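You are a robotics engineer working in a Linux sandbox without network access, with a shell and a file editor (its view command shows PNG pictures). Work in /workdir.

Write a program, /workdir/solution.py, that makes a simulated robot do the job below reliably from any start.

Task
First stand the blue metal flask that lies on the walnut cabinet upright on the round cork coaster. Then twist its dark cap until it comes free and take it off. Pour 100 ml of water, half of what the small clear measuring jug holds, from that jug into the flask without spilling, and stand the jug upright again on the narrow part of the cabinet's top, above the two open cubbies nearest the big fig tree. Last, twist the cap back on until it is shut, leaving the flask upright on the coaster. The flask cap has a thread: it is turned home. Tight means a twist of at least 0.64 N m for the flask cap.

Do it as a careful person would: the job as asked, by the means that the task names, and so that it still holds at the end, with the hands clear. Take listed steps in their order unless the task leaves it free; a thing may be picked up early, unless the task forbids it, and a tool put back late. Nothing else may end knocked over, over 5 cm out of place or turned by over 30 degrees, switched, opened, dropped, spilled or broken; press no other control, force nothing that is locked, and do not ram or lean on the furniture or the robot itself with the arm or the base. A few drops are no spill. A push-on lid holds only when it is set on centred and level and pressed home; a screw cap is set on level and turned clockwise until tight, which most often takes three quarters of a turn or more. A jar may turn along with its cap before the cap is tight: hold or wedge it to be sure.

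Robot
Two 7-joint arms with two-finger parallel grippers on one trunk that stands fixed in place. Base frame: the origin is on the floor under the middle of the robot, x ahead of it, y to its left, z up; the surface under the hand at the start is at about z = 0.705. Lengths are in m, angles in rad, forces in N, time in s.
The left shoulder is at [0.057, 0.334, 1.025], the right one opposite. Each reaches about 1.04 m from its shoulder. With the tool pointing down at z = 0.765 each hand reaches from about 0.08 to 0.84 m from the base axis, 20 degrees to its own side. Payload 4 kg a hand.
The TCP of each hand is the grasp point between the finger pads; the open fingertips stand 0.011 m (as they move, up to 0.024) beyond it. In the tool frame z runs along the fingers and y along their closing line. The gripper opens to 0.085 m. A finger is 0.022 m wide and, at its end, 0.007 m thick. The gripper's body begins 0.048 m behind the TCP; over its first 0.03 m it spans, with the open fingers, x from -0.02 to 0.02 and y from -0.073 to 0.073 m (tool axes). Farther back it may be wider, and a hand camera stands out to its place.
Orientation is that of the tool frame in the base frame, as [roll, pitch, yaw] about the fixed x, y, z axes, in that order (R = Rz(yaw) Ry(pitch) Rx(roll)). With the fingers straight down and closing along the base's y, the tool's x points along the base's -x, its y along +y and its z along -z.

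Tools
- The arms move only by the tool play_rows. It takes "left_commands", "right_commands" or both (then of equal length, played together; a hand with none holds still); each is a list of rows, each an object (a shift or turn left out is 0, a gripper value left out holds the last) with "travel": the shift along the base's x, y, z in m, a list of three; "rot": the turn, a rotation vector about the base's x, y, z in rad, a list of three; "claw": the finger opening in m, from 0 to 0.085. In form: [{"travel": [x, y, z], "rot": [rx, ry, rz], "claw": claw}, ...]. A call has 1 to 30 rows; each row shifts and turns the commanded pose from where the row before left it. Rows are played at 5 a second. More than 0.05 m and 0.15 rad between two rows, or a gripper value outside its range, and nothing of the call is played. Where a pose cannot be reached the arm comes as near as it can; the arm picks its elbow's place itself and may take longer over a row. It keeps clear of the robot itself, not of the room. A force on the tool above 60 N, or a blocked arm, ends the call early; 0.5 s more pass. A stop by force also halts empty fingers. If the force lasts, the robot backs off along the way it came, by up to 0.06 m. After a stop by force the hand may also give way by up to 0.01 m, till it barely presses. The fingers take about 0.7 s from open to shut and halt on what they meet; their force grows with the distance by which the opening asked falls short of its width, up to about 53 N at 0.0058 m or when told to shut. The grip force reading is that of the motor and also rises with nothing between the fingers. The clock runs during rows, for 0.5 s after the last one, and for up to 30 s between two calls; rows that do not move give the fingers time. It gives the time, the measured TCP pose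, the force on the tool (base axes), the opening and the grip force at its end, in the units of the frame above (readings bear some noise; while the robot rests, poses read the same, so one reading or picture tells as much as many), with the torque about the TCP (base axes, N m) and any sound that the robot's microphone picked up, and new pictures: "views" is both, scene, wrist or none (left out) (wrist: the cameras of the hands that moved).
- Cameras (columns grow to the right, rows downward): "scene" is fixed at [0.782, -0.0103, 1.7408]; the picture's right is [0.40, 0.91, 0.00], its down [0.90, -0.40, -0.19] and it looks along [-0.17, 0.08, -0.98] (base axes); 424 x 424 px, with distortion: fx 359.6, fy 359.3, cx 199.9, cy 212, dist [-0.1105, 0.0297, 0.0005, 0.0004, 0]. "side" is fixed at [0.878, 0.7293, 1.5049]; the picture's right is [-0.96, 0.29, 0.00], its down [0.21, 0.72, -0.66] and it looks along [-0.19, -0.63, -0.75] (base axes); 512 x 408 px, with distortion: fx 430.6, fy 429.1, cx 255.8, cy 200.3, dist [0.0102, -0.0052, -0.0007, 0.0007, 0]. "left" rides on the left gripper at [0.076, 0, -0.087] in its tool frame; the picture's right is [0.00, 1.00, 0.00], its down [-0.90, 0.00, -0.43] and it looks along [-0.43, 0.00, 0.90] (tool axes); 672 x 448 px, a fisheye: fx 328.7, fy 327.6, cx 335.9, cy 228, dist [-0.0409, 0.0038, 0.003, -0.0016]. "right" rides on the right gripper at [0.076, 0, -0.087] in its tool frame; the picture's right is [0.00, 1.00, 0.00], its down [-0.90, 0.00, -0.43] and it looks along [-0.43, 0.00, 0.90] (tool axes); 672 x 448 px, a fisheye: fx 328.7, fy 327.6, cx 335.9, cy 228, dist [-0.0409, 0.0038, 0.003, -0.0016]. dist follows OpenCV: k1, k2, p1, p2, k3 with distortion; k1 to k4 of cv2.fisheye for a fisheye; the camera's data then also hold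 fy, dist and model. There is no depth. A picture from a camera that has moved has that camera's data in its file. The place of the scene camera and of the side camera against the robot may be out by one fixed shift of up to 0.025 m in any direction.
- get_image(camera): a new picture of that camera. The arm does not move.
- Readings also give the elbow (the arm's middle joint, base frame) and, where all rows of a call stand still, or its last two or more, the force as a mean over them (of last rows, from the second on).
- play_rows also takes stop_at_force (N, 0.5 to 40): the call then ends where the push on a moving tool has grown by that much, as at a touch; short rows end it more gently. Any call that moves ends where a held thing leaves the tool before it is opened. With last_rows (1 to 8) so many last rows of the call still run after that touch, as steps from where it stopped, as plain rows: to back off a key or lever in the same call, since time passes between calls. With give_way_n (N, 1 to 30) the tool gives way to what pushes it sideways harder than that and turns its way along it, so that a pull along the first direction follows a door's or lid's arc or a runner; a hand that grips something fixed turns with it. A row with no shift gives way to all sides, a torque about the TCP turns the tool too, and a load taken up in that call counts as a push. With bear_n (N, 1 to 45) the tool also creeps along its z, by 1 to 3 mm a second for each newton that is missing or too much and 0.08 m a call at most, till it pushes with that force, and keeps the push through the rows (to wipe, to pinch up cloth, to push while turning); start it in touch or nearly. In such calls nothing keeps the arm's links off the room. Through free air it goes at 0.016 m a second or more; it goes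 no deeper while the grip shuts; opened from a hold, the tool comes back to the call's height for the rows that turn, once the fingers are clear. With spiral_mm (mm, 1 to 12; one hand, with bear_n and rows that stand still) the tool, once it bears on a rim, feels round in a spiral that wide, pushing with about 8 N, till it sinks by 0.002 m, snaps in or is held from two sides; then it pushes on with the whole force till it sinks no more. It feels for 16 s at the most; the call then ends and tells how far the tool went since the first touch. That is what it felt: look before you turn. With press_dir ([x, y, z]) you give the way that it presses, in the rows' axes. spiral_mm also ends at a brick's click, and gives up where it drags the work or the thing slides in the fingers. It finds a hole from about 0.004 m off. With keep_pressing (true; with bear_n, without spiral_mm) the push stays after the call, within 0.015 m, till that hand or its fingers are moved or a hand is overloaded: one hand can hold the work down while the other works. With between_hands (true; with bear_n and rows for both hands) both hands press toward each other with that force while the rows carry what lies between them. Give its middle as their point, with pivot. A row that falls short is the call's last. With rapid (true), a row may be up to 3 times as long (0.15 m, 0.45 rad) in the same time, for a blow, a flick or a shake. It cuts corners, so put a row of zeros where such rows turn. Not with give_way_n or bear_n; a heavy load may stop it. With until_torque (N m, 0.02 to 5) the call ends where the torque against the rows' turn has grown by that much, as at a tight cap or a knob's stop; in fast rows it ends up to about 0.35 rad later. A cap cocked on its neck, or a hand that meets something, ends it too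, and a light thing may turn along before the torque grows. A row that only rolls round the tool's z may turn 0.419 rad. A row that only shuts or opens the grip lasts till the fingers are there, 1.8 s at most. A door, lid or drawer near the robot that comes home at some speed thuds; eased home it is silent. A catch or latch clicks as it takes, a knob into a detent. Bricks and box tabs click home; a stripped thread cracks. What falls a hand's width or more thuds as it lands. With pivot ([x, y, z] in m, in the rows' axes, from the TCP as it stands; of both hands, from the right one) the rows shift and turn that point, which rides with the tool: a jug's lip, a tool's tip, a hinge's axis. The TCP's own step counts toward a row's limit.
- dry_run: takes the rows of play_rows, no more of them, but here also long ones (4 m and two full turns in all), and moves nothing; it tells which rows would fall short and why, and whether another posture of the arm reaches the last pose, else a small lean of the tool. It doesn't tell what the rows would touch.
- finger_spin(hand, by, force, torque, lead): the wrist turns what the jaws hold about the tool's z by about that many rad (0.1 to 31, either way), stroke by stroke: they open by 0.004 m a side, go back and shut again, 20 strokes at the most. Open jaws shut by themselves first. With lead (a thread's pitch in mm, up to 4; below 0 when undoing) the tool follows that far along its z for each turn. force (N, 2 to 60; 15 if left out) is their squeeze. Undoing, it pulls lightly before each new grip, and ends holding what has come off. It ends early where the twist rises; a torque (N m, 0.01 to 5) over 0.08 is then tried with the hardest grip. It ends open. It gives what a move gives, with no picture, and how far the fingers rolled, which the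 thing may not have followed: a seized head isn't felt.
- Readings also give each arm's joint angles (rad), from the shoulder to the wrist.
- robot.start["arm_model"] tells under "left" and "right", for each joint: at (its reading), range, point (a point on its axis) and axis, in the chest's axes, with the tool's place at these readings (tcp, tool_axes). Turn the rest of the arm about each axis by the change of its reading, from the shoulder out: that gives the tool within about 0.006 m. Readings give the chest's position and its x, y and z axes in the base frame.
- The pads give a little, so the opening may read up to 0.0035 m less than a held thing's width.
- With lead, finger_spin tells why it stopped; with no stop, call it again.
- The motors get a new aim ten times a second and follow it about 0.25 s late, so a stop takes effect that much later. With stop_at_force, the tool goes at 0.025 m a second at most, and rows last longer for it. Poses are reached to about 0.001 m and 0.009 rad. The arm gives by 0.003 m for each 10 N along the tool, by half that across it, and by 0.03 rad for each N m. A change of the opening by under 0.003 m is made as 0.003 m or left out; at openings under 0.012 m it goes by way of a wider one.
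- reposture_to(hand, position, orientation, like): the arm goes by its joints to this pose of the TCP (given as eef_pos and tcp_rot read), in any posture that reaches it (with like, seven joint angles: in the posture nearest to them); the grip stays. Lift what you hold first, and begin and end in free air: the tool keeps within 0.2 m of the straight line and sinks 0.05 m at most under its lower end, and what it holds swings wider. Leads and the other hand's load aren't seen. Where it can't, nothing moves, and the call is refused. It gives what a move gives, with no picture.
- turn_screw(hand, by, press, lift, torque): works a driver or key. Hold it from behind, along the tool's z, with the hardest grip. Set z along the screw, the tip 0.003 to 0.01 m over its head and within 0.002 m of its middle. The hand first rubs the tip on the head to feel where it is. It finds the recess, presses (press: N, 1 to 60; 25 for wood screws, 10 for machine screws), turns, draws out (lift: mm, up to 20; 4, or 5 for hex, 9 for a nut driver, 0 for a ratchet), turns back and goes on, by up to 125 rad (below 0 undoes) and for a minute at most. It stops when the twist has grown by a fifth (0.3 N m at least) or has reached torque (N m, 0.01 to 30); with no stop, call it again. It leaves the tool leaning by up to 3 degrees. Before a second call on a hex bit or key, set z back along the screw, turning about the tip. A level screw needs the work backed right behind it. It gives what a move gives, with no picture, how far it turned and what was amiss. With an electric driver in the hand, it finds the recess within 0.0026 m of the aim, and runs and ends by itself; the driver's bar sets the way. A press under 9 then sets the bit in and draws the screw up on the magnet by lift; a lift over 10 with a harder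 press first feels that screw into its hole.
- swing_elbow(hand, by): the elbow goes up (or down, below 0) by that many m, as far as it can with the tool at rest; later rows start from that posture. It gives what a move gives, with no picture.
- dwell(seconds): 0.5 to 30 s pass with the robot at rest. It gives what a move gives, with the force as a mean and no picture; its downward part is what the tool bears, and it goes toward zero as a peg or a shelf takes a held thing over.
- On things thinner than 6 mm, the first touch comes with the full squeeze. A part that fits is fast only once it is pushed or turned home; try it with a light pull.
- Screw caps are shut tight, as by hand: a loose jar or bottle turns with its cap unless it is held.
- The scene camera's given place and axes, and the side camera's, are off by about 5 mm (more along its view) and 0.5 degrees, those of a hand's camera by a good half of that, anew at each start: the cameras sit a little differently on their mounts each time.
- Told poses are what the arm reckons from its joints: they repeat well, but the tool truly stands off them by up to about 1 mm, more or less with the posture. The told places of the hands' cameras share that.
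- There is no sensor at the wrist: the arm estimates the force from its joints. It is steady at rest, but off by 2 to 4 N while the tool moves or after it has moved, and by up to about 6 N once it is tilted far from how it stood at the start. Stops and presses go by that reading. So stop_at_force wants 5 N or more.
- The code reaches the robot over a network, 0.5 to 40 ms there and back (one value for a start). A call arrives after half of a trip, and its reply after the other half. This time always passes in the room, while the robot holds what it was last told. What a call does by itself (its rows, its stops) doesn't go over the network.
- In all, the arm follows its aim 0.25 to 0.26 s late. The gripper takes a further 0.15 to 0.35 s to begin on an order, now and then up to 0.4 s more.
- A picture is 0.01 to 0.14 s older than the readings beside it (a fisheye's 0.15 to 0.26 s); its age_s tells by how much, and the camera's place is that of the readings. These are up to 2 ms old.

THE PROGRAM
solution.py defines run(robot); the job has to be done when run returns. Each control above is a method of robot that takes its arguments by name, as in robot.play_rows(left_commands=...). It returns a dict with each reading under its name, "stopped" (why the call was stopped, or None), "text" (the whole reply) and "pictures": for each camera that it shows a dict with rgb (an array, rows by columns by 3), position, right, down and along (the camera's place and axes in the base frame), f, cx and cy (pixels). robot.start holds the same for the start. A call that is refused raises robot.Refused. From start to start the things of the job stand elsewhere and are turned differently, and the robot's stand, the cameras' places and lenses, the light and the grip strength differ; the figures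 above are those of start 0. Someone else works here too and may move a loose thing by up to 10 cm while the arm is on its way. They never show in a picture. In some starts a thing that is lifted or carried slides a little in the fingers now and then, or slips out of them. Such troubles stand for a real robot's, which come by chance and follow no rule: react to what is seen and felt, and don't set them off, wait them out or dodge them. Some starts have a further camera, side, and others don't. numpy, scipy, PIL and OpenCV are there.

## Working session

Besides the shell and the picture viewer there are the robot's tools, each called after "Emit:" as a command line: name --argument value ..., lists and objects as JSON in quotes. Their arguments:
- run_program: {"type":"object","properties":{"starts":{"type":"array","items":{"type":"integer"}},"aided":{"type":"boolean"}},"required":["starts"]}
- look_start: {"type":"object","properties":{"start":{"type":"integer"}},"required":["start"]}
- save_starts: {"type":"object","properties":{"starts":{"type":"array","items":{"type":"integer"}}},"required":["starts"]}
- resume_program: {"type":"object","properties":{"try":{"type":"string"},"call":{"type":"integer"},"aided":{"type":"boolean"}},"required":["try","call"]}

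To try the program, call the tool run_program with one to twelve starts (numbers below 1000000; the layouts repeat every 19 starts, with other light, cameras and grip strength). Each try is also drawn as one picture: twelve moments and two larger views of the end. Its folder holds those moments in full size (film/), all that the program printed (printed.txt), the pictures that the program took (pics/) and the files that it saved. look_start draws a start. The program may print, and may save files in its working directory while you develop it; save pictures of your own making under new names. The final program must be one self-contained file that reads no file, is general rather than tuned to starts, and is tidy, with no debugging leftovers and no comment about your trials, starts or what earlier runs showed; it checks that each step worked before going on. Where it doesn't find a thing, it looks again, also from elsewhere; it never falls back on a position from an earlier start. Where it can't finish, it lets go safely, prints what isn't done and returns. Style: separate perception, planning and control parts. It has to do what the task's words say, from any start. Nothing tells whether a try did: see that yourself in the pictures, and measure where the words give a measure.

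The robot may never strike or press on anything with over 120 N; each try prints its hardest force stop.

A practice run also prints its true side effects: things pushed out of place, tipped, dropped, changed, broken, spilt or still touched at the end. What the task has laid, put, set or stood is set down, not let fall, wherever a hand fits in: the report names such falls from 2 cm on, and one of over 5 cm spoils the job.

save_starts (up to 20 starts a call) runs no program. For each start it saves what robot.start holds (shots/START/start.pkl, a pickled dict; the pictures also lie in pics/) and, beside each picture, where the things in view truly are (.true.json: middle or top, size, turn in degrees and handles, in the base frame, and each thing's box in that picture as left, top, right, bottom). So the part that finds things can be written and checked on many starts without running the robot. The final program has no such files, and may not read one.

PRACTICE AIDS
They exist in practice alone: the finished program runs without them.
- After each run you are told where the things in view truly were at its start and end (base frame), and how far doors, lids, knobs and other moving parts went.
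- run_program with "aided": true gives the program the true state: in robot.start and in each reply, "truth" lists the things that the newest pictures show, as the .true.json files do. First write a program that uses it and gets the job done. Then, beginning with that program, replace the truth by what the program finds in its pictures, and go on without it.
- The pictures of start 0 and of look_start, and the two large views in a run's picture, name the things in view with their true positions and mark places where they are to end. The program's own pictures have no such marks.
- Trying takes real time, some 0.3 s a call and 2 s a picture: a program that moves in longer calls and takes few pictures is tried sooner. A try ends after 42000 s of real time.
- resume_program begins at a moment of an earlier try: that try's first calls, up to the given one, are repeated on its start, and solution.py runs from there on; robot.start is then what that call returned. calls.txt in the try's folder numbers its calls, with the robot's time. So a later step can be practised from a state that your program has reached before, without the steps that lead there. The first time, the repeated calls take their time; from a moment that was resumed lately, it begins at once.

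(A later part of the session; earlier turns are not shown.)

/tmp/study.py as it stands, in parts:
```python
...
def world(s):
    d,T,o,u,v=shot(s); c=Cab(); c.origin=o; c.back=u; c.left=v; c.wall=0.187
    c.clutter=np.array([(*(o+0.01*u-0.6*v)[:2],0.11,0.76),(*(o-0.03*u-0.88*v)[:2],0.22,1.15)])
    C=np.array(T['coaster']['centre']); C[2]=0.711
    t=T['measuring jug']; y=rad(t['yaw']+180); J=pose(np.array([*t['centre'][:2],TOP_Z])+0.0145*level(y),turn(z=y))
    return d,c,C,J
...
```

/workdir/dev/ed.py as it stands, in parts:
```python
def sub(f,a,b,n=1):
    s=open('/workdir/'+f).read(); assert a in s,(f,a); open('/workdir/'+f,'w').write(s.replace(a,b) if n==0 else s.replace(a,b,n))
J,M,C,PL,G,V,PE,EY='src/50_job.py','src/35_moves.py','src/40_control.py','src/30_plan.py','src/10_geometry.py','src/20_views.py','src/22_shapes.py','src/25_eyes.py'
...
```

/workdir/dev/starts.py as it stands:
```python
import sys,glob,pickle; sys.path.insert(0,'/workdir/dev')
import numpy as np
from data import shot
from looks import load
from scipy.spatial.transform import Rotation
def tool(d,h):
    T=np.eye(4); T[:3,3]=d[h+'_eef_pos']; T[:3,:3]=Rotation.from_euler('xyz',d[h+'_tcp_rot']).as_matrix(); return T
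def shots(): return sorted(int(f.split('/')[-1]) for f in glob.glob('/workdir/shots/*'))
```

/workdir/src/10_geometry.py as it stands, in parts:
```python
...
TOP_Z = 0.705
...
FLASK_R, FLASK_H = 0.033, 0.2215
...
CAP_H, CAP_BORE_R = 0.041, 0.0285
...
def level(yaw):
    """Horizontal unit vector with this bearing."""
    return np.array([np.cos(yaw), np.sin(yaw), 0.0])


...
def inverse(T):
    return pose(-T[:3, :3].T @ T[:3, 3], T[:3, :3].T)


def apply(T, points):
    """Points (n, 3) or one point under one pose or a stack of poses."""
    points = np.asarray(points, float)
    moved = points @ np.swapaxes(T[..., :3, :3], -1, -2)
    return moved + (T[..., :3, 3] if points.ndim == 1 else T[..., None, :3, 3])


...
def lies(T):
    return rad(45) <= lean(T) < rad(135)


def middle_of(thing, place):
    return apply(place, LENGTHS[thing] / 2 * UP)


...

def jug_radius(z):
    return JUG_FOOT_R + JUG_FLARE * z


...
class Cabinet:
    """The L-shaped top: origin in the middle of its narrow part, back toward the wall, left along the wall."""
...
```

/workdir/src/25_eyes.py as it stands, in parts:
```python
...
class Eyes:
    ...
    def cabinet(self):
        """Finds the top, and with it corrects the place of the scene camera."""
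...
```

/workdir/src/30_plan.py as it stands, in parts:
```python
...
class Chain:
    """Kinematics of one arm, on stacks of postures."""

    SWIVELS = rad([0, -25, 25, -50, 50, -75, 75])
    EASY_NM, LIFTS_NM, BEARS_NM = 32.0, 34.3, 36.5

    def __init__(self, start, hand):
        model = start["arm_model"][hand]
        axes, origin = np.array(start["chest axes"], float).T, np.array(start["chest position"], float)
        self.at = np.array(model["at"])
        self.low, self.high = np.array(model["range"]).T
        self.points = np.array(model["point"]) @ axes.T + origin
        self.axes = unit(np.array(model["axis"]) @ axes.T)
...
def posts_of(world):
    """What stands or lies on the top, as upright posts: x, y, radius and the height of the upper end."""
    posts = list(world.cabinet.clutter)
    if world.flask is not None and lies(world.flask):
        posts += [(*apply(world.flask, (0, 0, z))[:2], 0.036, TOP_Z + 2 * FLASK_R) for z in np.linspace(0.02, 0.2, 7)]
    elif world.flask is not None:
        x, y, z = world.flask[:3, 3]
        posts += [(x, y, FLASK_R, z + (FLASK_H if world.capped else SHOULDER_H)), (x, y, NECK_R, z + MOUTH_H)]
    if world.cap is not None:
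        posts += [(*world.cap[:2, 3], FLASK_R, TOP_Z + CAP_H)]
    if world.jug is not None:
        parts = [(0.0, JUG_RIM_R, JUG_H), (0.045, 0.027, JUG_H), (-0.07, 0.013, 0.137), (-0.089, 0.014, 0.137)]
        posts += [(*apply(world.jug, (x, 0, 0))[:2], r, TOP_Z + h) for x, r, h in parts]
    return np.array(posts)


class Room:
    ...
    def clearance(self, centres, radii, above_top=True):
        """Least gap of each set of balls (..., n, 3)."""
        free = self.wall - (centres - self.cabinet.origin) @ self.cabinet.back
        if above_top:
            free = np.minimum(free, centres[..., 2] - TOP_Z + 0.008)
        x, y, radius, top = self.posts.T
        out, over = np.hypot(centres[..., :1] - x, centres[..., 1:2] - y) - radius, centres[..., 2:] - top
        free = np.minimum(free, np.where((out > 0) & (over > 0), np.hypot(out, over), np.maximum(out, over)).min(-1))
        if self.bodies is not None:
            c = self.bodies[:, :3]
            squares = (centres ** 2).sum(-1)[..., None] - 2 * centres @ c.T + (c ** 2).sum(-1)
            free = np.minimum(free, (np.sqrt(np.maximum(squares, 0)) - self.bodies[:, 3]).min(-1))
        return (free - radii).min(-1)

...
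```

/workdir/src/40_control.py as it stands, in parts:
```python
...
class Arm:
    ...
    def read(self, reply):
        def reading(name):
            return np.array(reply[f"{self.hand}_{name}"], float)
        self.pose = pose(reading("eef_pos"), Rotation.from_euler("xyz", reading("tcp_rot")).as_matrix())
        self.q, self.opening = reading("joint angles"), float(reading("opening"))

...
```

```bash
cd /workdir && cat dev/aided.py dev/shove.py dev/ed.py dev/pl.py dev/t_cap.py; ls runs | tail -30
```

```text
# ---- development only: truth in place of perception, and a log of views ----
import pickle, time as _time
DEV_LOG=[]
NAMES=dict(jug='measuring jug',cap='flask cap',flask='vacuum flask'); CENTRES=dict(jug=(-0.0145,0,0.0725),cap=(0,0,0.0205),flask=(0,0,0.1015))
class Spy:
    def __init__(s, robot):
        s.r=robot; s.start=robot.start; s.Refused=robot.Refused; s.truth={}; s.t=0; s.n=0; s.note(robot.start); s.prev={}; s.arms={}
    def note(s, rep):
        if isinstance(rep.get('truth'),list):
            for t in rep['truth']: s.truth[t['name']]=t
        s.t=rep.get('time_s',s.t)
    def __getattr__(s, name):
        f=getattr(s.r,name)
        def call(**kw):
            try: rep=f(**kw)
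            except s.Refused as e: print('  REFUSED',name,e); raise
            s.note(rep); s.n+=1
            if 'spiral_mm' in kw or 'sound' in rep.get('text','').lower(): print('  TEXT',[l for l in rep.get('text','').splitlines() if not l.startswith(('left_','right_','chest','time_s'))])
            if name!='get_image' and kw.get('seconds')!=0.5:
                h=kw.get('hand') or ('left' if 'left_commands' in kw else 'right')
                rows=kw.get(h+'_commands',[])
                ch=''
                for k,t in s.truth.items():
                    if 'centre' in t:
                        v=(tuple(t['centre']),t.get('yaw',0),t.get('tilt',0))
                        if s.prev.get(k)!=v: ch+=' %s%s y%.0f t%d'%(k.split()[-1],t['centre'],v[1],v[2])
                        s.prev[k]=v
                Tt=pose(rep[h+'_eef_pos'],Rotation.from_euler('xyz',rep[h+'_tcp_rot']).as_matrix()); a=s.arms.get(h)
                if a and a.grip and NAMES[a.grip.thing] in s.truth:
                    t=s.truth[dict(jug='measuring jug',cap='flask cap',flask='vacuum flask')[a.grip.thing]]
                    E=Tt@inverse(a.grip.tool); c=apply(E,dict(jug=(-0.0145,0,0.0725),cap=(0,0,0.0205),flask=(0,0,0.1015))[a.grip.thing])
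                    ch=' HELD %s d%s dt%d'%(a.grip.thing,np.round(1000*(np.array(t['centre'])-c)@Tt[:3,:3]).astype(int).tolist(),t['tilt']-np.degrees(lean(E)))+(' dy%d'%np.degrees(wrap(rad(t['yaw'])-bearing(-E[:3,0]))) if a.grip.thing=='jug' else '')+' |'+ch
                if 'until_torque' in kw: ch=' oM%s'%rep[other(h)+'_moment']+ch
                if a and rows: ch=' lag%s'%np.round(1000*(Tt[:3,3]-a.aim[:3,3]-sum(np.array(r.get('travel',[0,0,0.])) for r in rows))).astype(int).tolist()+ch
                print('  #%d t%.1f %s %s n%d %s o%.4f F%s M%s%s%s q%s |%s'%(s.n,s.t,name[:4],h[0],len(rows),rep[h+'_eef_pos'],rep[h+'_opening'],rep[h+'_force'],rep[h+'_moment'],' STOP '+str(rep['stopped'])[:110] if rep['stopped'] else '',''.join(' SOUND '+str(rep[k]) for k in rep if 'sound' in k),np.round(rep[h+'_joint angles'],2).tolist(),ch))
            return rep
        return call
def true_pose(T, thing, world=None):
    if thing!='cap' and NAMES.get(thing,thing) not in T: return None
    if thing=='coaster': return pose([*T['coaster']['centre'][:2],TOP_Z+COASTER_H])
    if thing=='jug':
        t=T['measuring jug']; y=rad(t['yaw']+180); return standing(np.array([*t['centre'][:2],t['foot_top_z'][0] if t['foot_top_z'][0]>0.708 else TOP_Z])+0.0145*level(y),y)
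    if thing=='cap' and 'flask cap' not in T: return None
    if thing=='cap': return standing([*T['flask cap']['centre'][:2],TOP_Z])
    F=T['vacuum flask']; c=np.array(F['centre'])
    if F['tilt']>45:
        a=level(rad(F['yaw']+90)); return pose(c-0.1015*a,np.column_stack([-UP,np.cross(a,-UP),a]))
    z=c[2]-0.1015
    return standing([c[0],c[1],TOP_Z+COASTER_H if abs(z-0.711)<0.0025 else TOP_Z if abs(z-TOP_Z)<0.0025 else z])
class Eyes(Eyes):
    """the real eyes, with a log"""
    def __init__(s, robot, arms): s.fits=[]; super().__init__(robot,arms); robot.arms=arms; s.logged=-1; s.log('start',None,None)
    def log(s, tag, world, hand):
        k=len(DEV_LOG); DEV_LOG.append(tag)
        new={c:dict(p,rgb=cv2.imencode('.png',p['rgb'])[1]) for c,p in s.pictures.items() if c!='side'}
        with open('look%03d.pkl'%k,'wb') as f:
            pickle.dump(dict(tag=tag,hand=hand,truth=dict(s.robot.truth),t=s.robot.t,pics={c:p for c,p in new.items() if hand in (None,c,'both')},water=s.water,scene=s.scene,mounts=s.mounts,
                world=world and dict(world.__dict__,cabinet=(world.cabinet.origin,world.cabinet.back)),start=None if k else {a:b for a,b in s.robot.start.items() if a!='pictures'},
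                arms={h:dict(pose=a.pose,q=a.q,opening=a.opening,grip=a.grip and (a.grip.thing,a.grip.tool)) for h,a in s.arms.items()}),f)
        return k
    def fit(s,*a,**k):
        f=super().fit(*a,**k); s.fits.append(f); return f
    def locate(s, thing, world, camera, anywhere=False):
        s.fits=[]; t0=_time.time(); r=super().locate(thing,world,camera,anywhere); f=s.fits[-1] if r is not None else max(s.fits,key=lambda f:f.score*(f.count>=35),default=None); known=getattr(world,thing); out=''
        def d(A,B): return '%s a%.0f'%(np.round(1000*(apply(A,0.1*UP*lies(A))-apply(B,0.1*UP*lies(B)))).astype(int).tolist(),np.degrees(gap(A,B)[1]))
        if r is not None:
            out+=' d%.2f at %s'%(s.distance(camera,r),r[:3,3].round(3).tolist())
            if known is not None: out+=' moved '+d(r,known)
            if s.robot.truth and true_pose(s.robot.truth,thing) is not None: out+=' ERR '+d(r,true_pose(s.robot.truth,thing))
        print('  look%d locate %s %s %s %s%s (%.1fs)'%(s.log('locate '+thing,world,camera),thing,camera,'NONE' if r is None else 'ok','%.2f n%d'%(f.score,f.count) if f else '-',out,_time.time()-t0))
        return r
    def track(s, thing, world, arm, cameras):
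        s.fits=[]; t0=_time.time(); r=super().track(thing,world,arm,cameras); f=next((f for f in s.fits if f.pose is r),max(s.fits,key=lambda f:f.evidence)); out=' slide %s a%.1f'%(np.round(1000*(apply(f.pose,arm.grip.tool[:3,3])-arm.pose[:3,3])@arm.pose[:3,:3]).astype(int).tolist(),np.degrees(gap(f.pose,arm.held)[1]))
        t=s.robot.truth.get(NAMES[thing])
        if t: out+=' ERR %s dt%.1f'%(np.round(1000*(apply(f.pose,CENTRES[thing])-t['centre'])@arm.pose[:3,:3]).astype(int).tolist(),np.degrees(lean(f.pose))-t['tilt'])+(' dy%.0f'%np.degrees(wrap(bearing(-f.pose[:3,0])-rad(t['yaw']))) if thing=='jug' else '')
        print('  look%d track %s %s %s %.2f n%d lean %.1f%s (%.1fs)'%(s.log('track '+thing,world,'both' if len(cameras)>1 else arm.hand),thing,arm.hand,'NONE' if r is None else 'ok',f.score,f.count,np.degrees(lean(f.pose)),out,_time.time()-t0))
        return r
    def refine(s, world):
        a,b=world.cabinet,s.scene; super().refine(world); print('  look%d refine cabinet'%s.log('refine',world,None),(1e3*(world.cabinet.origin-a.origin)).round(1),'scene',(1e3*(s.scene-b)[:3,3]).round(1))
    def gauge(s, world, camera):
        r=super().gauge(world,camera); print('  look%d gauge'%s.log('gauge',world,camera),camera,r,'level %.1f'%(1e3*s.water)); return r
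    def capped(s, world, cameras):
        r=super().capped(world,cameras); print('  look%d capped'%s.log('capped',world,'both'),r); return r
class Job(Job):
    def next_step(s):
        t0=_time.time(); r=super().next_step(); print('STEP',r and r.__name__,'worker',s.worker and s.worker.hand,'t%.0f'%s.eyes.robot.t); return r
_run=run
def run(robot):
    t0=_time.time()
    import io,sys
    if type(robot).__name__=='Mock': return _run(Spy(robot))
    try:
        with open('log.txt','w',buffering=1) as f, contextlib.redirect_stdout(f): _run(Spy(robot))
    finally: print(' '.join(l.strip() for l in open('log.txt') if not l.startswith(('  ','STEP')))[:600],'real %.0f s'%(_time.time()-t0))
# ---- development only: dry job with faked troubles (wrong belief = moved thing; opened grip = slip) ----
class Arm(Arm):
    slip=None
    def play(s, poses, **o):
        if s.slip and s.grip and len(poses) and np.max([P[2,3] for P in poses])>s.aim[2,3]+0.02 and not o:
            h,s.slip=s.slip,None; z=s.aim[2,3]; k=next((i for i,P in enumerate(poses) if P[2,3]>z+h),len(poses)-1)
            super().play(poses[:k+1]); print('FAKE slip',s.grip.thing,'at %.3f'%(s.aim[2,3]-z))
            s.claw(min(0.085,s.opening+0.02))
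            if s.grip.thing=='jug' and s.grip.width<0.008 or s.grip.thing=='cap': s.claw(0.0)
            else:
                thing,s.grip=s.grip.thing,None; raise Trouble(f"the {thing} slipped out of the {s.hand} hand")
            return super().play(poses[k:k+2])
        return super().play(poses,**o)
class Job(Job):
    def __init__(s,robot):
        super().__init__(robot); seed=int(np.asarray(robot.start['pictures']['scene']['rgb'],np.int64).sum()%100000) if robot.start['pictures']['scene'] else 5
        s.rnd=np.random.default_rng(seed); s.seen=set()
    def gauge(s): return None
    def tip(s,azimuth):
        w=s.worker; keys=lambda *t:[pouring_pose(s.world.flask,azimuth,x)@w.grip.tool for x in t]
        s.track(w); w.move(keys(0,rad(20)),LEVEL); s.watch_flask(); s.pourings+=1; s.poured=100.0; w.go(keys(0),LEVEL)
    def shove(s,thing):
        T=getattr(s.world,thing); mid=apply(T,0.11*UP*lies(T))
        for _ in range(200):
            d=s.rnd.uniform(0.04,0.10)*level(s.rnd.uniform(-np.pi,np.pi)); N=pose(mid+d,turn(z=s.rnd.uniform(-0.5,0.5)*(thing=='jug' or lies(T))))@pose(-mid)@T
            B=moved_balls(N,SHAPES.get(thing,balls([(0,0,0.02)],0.05))); room=Room(s.world.but(**{thing:None}) if thing!='coaster' else s.world)
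            if s.world.cabinet.margin(B[:,:3]).min()>0.03 and room.clearance(B[:,:3],B[:,3],False)>0.03 and (thing=='coaster' or (span(B[:,:3],s.world.seat)-B[:,3]).min()>COASTER_R):
                print('FAKE shove',thing,d.round(3)); setattr(s.world,thing,settled(thing,N,s.world)); return
    def take(s,arm,thing,plan):
        key=(thing,s.world.capped,s.pourings,thing=='flask' and lies(s.world.flask)); first=key not in s.seen; s.seen.add(key); u=s.rnd.random()
        free=thing!='flask' or lies(s.world.flask)
        if first and u<0.45 and free: s.shove(thing)
        r=super().take(arm,thing,plan)
        if first and u>0.55 and free: arm.slip=s.rnd.uniform(0.015,0.04)
        return r
    def stand_flask(s):
        if 'coaster' not in s.seen and s.rnd.random()<0.5: s.shove('coaster'); s.glance=lambda:None
        s.seen.add('coaster')
        try: super().stand_flask()
        finally: s.__dict__.pop('glance',None)
    def onto_coaster(s,arm): s.__dict__.pop('glance',None); super().onto_coaster(arm)
def sub(f,a,b,n=1):
    s=open('/workdir/'+f).read(); assert a in s,(f,a); open('/workdir/'+f,'w').write(s.replace(a,b) if n==0 else s.replace(a,b,n))
J,M,C,PL,G,V,PE,EY='src/50_job.py','src/35_moves.py','src/40_control.py','src/30_plan.py','src/10_geometry.py','src/20_views.py','src/22_shapes.py','src/25_eyes.py'
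CR='src/45_crew.py'
"""loads the program's parts for offline work"""
import sys,glob,os; sys.path.insert(0,'/workdir/dev')
for f in sorted(glob.glob('/workdir/src/[0-9]*.py')): exec(compile(open(f).read(),f,'exec'))
from starts import tool,shots
from data import shot
from looks import load,all_looks
from sheet import sheet
import time,pickle
np.set_printoptions(precision=4,suppress=True,linewidth=220)
def told(p): return pose(p['position'],Rotation.from_matrix(np.array([p['right'],p['down'],p['along']]).T).as_matrix())
def unproject(v,uv):
    uv=np.asarray(uv,float); xy=(uv-v.centre)/v.focal; rd=np.linalg.norm(xy,axis=-1); th=rd.copy()
    for _ in range(15): th=rd/np.polyval([*v.dist[::-1],1],th**2)
    return np.concatenate([xy*(np.sin(th)/rd)[...,None],np.cos(th)[...,None]],-1)@v.place[:3,:3].T
def draw(view,shape,T,k=1,box=None,img=None,col=(255,255,0),ticks=False):
    o=Outline(view,shape,T[None]); 
    im=cv2.resize(np.clip(view.rgb,0,255).astype(np.uint8),None,fx=k,fy=k,interpolation=cv2.INTER_CUBIC) if img is None else img
    r=np.tanh(o.responses(np.array([-.5,0,.5]),1.5)[0].max(-1))
    for p,n,s,q in zip(o.pixels[0],o.normals[0],o.shown[0],r):
        if not np.isfinite(p).all(): continue
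        c=tuple(int(x) for x in np.rint((p+.5)*k-.5))
        cv2.circle(im,c,0 if k<2 else 1,(col if q>0.5 else (255,0,0)) if s else (0,0,255),-1)
        if ticks: cv2.line(im,c,tuple(int(x) for x in c+n*5),(255,0,255))
    if box:
        P=o.pixels[0]*k; c=(P.min(0)+P.max(0))/2; x0,y0=np.clip(c-np.array(box)/2,0,np.maximum(np.array(im.shape[1::-1])-box,0)).astype(int); im=im[y0:y0+box[1],x0:x0+box[0]]
    return im
MOUNT=pose(CAMERA_AT,np.column_stack([[0,1,0],np.cross(CAMERA_ALONG,[0,1,0]),CAMERA_ALONG]))
import functools
def mount_of(p):
    f=Fit([View(p,MOUNT)],lambda x:(finger_edges,nudged(np.eye(4),x,MOUNT)),[.002,.002,.0035]+[.004]*3)
    return inverse(f.pose)@MOUNT
@functools.cache
def mounts(run):
    d=load(run+'/look000.pkl'); return {h:mount_of(d['pics'][h]) for h in HANDS}
def hview(f,h,d=None):
    d=d or load(f); return View(d['pics'][h],d['arms'][h]['pose']@mounts(os.path.dirname(f))[h])
_src=open('/workdir/dev/aided.py').read(); exec(_src[_src.index('NAMES='):_src.index('class Spy')]); exec(_src[_src.index('def true_pose'):_src.index('class Eyes')])
def ortho(v,T,ex,ey,o,w,h,res,gain=2.2,step=0.01):
    a=np.arange(w[0],w[1],res); b=np.arange(h[1],h[0],-res)
    P=np.asarray(o,float)+a[None,:,None]*np.asarray(ex)+b[:,None,None]*np.asarray(ey)
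    im=np.clip(v.colours(v.project(P@T[:3,:3].T+T[:3,3]))*gain,0,255).astype(np.uint8).copy()
    for x in np.arange(np.ceil(w[0]/step)*step,w[1],step):
        i=int(round((x-w[0])/res))
        if round(x*1000)%20==0: cv2.putText(im,'%d'%round(x*1000),(i-10,im.shape[0]-4),0,0.35,(255,255,0))
        for y in np.arange(np.ceil(h[0]/step)*step,h[1],step):
            j=int(round((h[1]-y)/res)); cv2.circle(im,(i,j),0,(255,255,0),-1)
            if x<w[0]+step: cv2.putText(im,'%d'%round(y*1000),(2,j+3),0,0.35,(255,255,0))
    return im
class Replay:
    """eyes, arms and world as they were at a logged look"""
    def __init__(s,run,k):
        s.d=d=load('%s/look%03d.pkl'%(run,k)); d0=load(run+'/look000.pkl'); s.start=dict(d0['start'],pictures=d0['pics']); s.arms={}
        s.arms.update({h:Arm(s,h,s.arms) for h in HANDS}); s.eyes=e=Eyes.__new__(Eyes); e.robot,e.arms,e.water,e.scene,e.mounts,e.taken_at=s,s.arms,d['water'],d['scene'],d['mounts'],0
        e.pictures=dict(d['pics']) if k else d0['pics']; s.T=d['truth']; s.cam=d['hand']
        for h,a in s.arms.items():
            x=d['arms'][h]; a.pose,a.q,a.opening=x['pose'],x['q'],x['opening']; a.grip=x['grip'] and Grip(x['grip'][0],x['grip'][1],0.08,0.06)
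        if d['world']: s.world=World(Cabinet(standing(d['world']['cabinet'][0],bearing(d['world']['cabinet'][1])))); s.world.__dict__.update({k:v for k,v in d['world'].items() if k!='cabinet'})
def job_at(run,k,n=None):
    """a Job in the state of look k, with the arms as they were after call n"""
    import re
    r=Replay(run,k); j=Job.__new__(Job); j.arms,j.eyes,j.world=r.arms,r.eyes,r.world
    f=run+'/log.txt' if os.path.exists(run+'/log.txt') else run+'/printed.txt'
    for m in re.finditer(r'#(\d+) t\S+ \w+ (\w) n.*? o([\d.]+) .*? q(\[.*?\])',open(f).read()):
        if n and int(m[1])<=n:
            a=j.arms['left' if m[2]=='l' else 'right']; a.q=np.array(eval(m[4])); a.pose=a.chain.forward(a.q[None])[0][0]; a.opening=float(m[3])
    for a in j.arms.values(): a.aim=a.pose
    return j
"""locates the cap anew in logged looks: t_cap.py MODE run..; MODE none = no prior, prior = as logged"""
exec(open('/workdir/dev/pl.py').read())
import re
mode=sys.argv[1]
for run in sys.argv[2:]:
    got=[]
    for l in [l for l in open(run+'/log.txt') if 'locate cap' in l]:
        k=int(re.search(r'look(\d+)',l)[1]); r=Replay(run,k); T=r.T.get('flask cap')
        if not T: continue
        c=np.array(T['centre']); v=r.eyes.views([r.cam],r.world,'cap')[0]
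        key=(r.cam,tuple((v.place[:3,3]/0.03).round()),T['tilt'],tuple((c/0.03).round()))
        if key in got: continue
        got.append(key)
        if mode=='none': r.world.cap=None
        fits=[]; f0=r.eyes.fit_on_top
        def spy(*a): fits.append(f0(*a)); return fits[-1]
        r.eyes.fit_on_top=spy; t0=time.time(); P=r.eyes.locate('cap',r.world,r.cam)
        out='NONE' if P is None else 'tilt %d yaw %d err %s sc %.2f n%d'%(np.degrees(lean(P)),np.degrees(bearing(P[:3,2])),np.round(1e3*(middle_of('cap',P)-c)).astype(int),fits[-1].score,fits[-1].count)
        if P is not None: out+=' other %.1f vs %.1f'%(f0('cap',r.world,[v],turned_over(P)).evidence,fits[-1].evidence)
        bad=P is not None and (abs(np.degrees(lean(P))-T['tilt'])>20 or np.linalg.norm(middle_of('cap',P)-c)>0.015)
        print(run[5:],k,r.cam[0],'d%.2f'%np.linalg.norm(c-v.place[:3,3]),'vis' if v.shows(c[None])[0] else 'hid','true t%d y%d |'%(T['tilt'],T['yaw']),out,'%.1fs'%(time.time()-t0),'BAD'*int(bad),flush=True)
022_start67
022_start68
022_start69
022_start72
022_start74
022_start76
023_start21
023_start39
023_start42
023_start51
023_start56
023_start62
023_start66
023_start68
023_start69
023_start77
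023_start78
023_start79
024_start42
024_start62
024_start68
024_start82
024_start83
024_start84
024_start85
024_start86
024_start88
024_start90
024_start92
024_start95
```

```bash
cd /workdir && cp -r src src_bak13 && cat > /tmp/e1.py <<'P'
exec(open('/workdir/dev/ed.py').read())
# geometry
sub(G,'''def jug_radius(z):''','''def off_corner(a, b):
    """Distance from a square corner, given those from its two faces."""
    return np.where((a > 0) & (b > 0), np.hypot(a, b), np.maximum(a, b))


def jug_radius(z):''')
# room
sub(PL,'''        posts += [(*world.cap[:2, 3], FLASK_R, TOP_Z + CAP_H)]''',
'''        x, y, z = middle_of("cap", world.cap)
        posts += [(x, y, FLASK_R + 0.006 * lies(world.cap), 2 * z - TOP_Z)]''')
sub(PL,'''        """Least gap of each set of balls (..., n, 3)."""
        free = self.wall - (centres - self.cabinet.origin) @ self.cabinet.back
        if above_top:
            free = np.minimum(free, centres[..., 2] - TOP_Z + 0.008)
        x, y, radius, top = self.posts.T
        out, over = np.hypot(centres[..., :1] - x, centres[..., 1:2] - y) - radius, centres[..., 2:] - top
        free = np.minimum(free, np.where((out > 0) & (over > 0), np.hypot(out, over), np.maximum(out, over)).min(-1))
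''','''        """Least gap of each set of balls (..., n, 3). Only before the narrow top may they sink below its level."""
        back, left, up = np.moveaxis(apply(inverse(self.cabinet.frame), centres), -1, 0)
        free = self.wall - back
        if above_top:
            before = np.min([-Cabinet.HALF_DEPTH - back, Cabinet.HALF_LENGTH - np.abs(left), up + 0.2], 0)
            free = np.minimum(free, off_corner(before, centres[..., 2] - TOP_Z + 0.008))
        x, y, radius, top = self.posts.T
        out = np.hypot(centres[..., :1] - x, centres[..., 1:2] - y) - radius
        free = np.minimum(free, off_corner(out, centres[..., 2:] - top).min(-1))
''')
sub(PL,'32.0, 34.3, 36.5','32.0, 34.3, 35.7')
P
python3 /tmp/e1.py; grep -n "def apply" -A6 src/10_geometry.py
```

```text
67:def apply(T, points):
68-    """Points (n, 3) or one point under one pose or a stack of poses."""
69-    points = np.asarray(points, float)
70-    moved = points @ np.swapaxes(T[..., :3, :3], -1, -2)
71-    return moved + (T[..., :3, 3] if points.ndim == 1 else T[..., None, :3, 3])
72-
73-
```

```bash
cd /workdir && grep -n "STEP\|Trouble\|FAKE" runs/024_start90/log.txt | head -40; grep -n "STEP\|Trouble" runs/024_start95/log.txt; ls runs/024_start95 | head; head -5 runs/024_start95/calls.txt
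```

```text
14:STEP measure_fill worker None t16
24:STEP share_out worker None t28
28:STEP stand_flask worker right t28
51:STEP open_flask worker right t78
96:Trouble: the left hand was stopped in row 11 (left hand): the held thing left the tool; the commanded pose is now the measured one.
131:STEP share_out worker right t225
135:STEP pour worker right t225
158:STEP pour worker right t281
196:STEP shut_flask worker right t369
278:Trouble: the cap is not to be seen.
325:STEP share_out worker right t612
329:STEP shut_flask worker right t612
393:Trouble: the cap could not be gripped.
486:Trouble: the cap could not be gripped.
554:Trouble: the cap is not to be seen.
625:Trouble: the cap is not to be seen.
692:Trouble: the cap is not to be seen.
759:Trouble: the cap is not to be seen.
828:Trouble: the cap is not to be seen.
901:Trouble: the cap is not to be seen.
970:Trouble: the cap is not to be seen.
1040:Trouble: the cap is not to be seen.
15:STEP measure_fill worker None t17
26:STEP share_out worker None t31
30:STEP stand_flask worker right t31
55:STEP open_flask worker right t83
103:Trouble: the left hand was stopped in row 8 (left hand): the held thing left the tool; the commanded pose is now the measured one.
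129:STEP share_out worker right t222
133:STEP pour worker right t222
156:STEP pour worker right t277
198:STEP shut_flask worker right t376
270:Trouble: the cap keeps sliding in the fingers.
291:STEP share_out worker right t541
295:STEP shut_flask worker right t541
400:Trouble: the cap keeps sliding in the fingers.
422:STEP share_out worker right t776
426:STEP shut_flask worker right t776
495:Trouble: the cap keeps sliding in the fingers.
513:STEP share_out worker right t936
517:STEP shut_flask worker right t936
569:Trouble: the left hand was stopped in row 9 (left hand): the held thing left the tool; the commanded pose is now the measured one.
593:STEP share_out worker right t1070
597:STEP shut_flask worker right t1070
667:Trouble: the cap keeps sliding in the fingers.
686:STEP share_out worker right t1234
690:STEP shut_flask worker right t1234
calls.txt
film
film.png
log.txt
look000.pkl
look001.pkl
look002.pkl
look003.pkl
look004.pkl
look005.pkl
1 5.1 s play_rows
2 6.1 s dwell
3 6.1 s get_image
4 12.1 s reposture_to
5 16.0 s reposture_to
```

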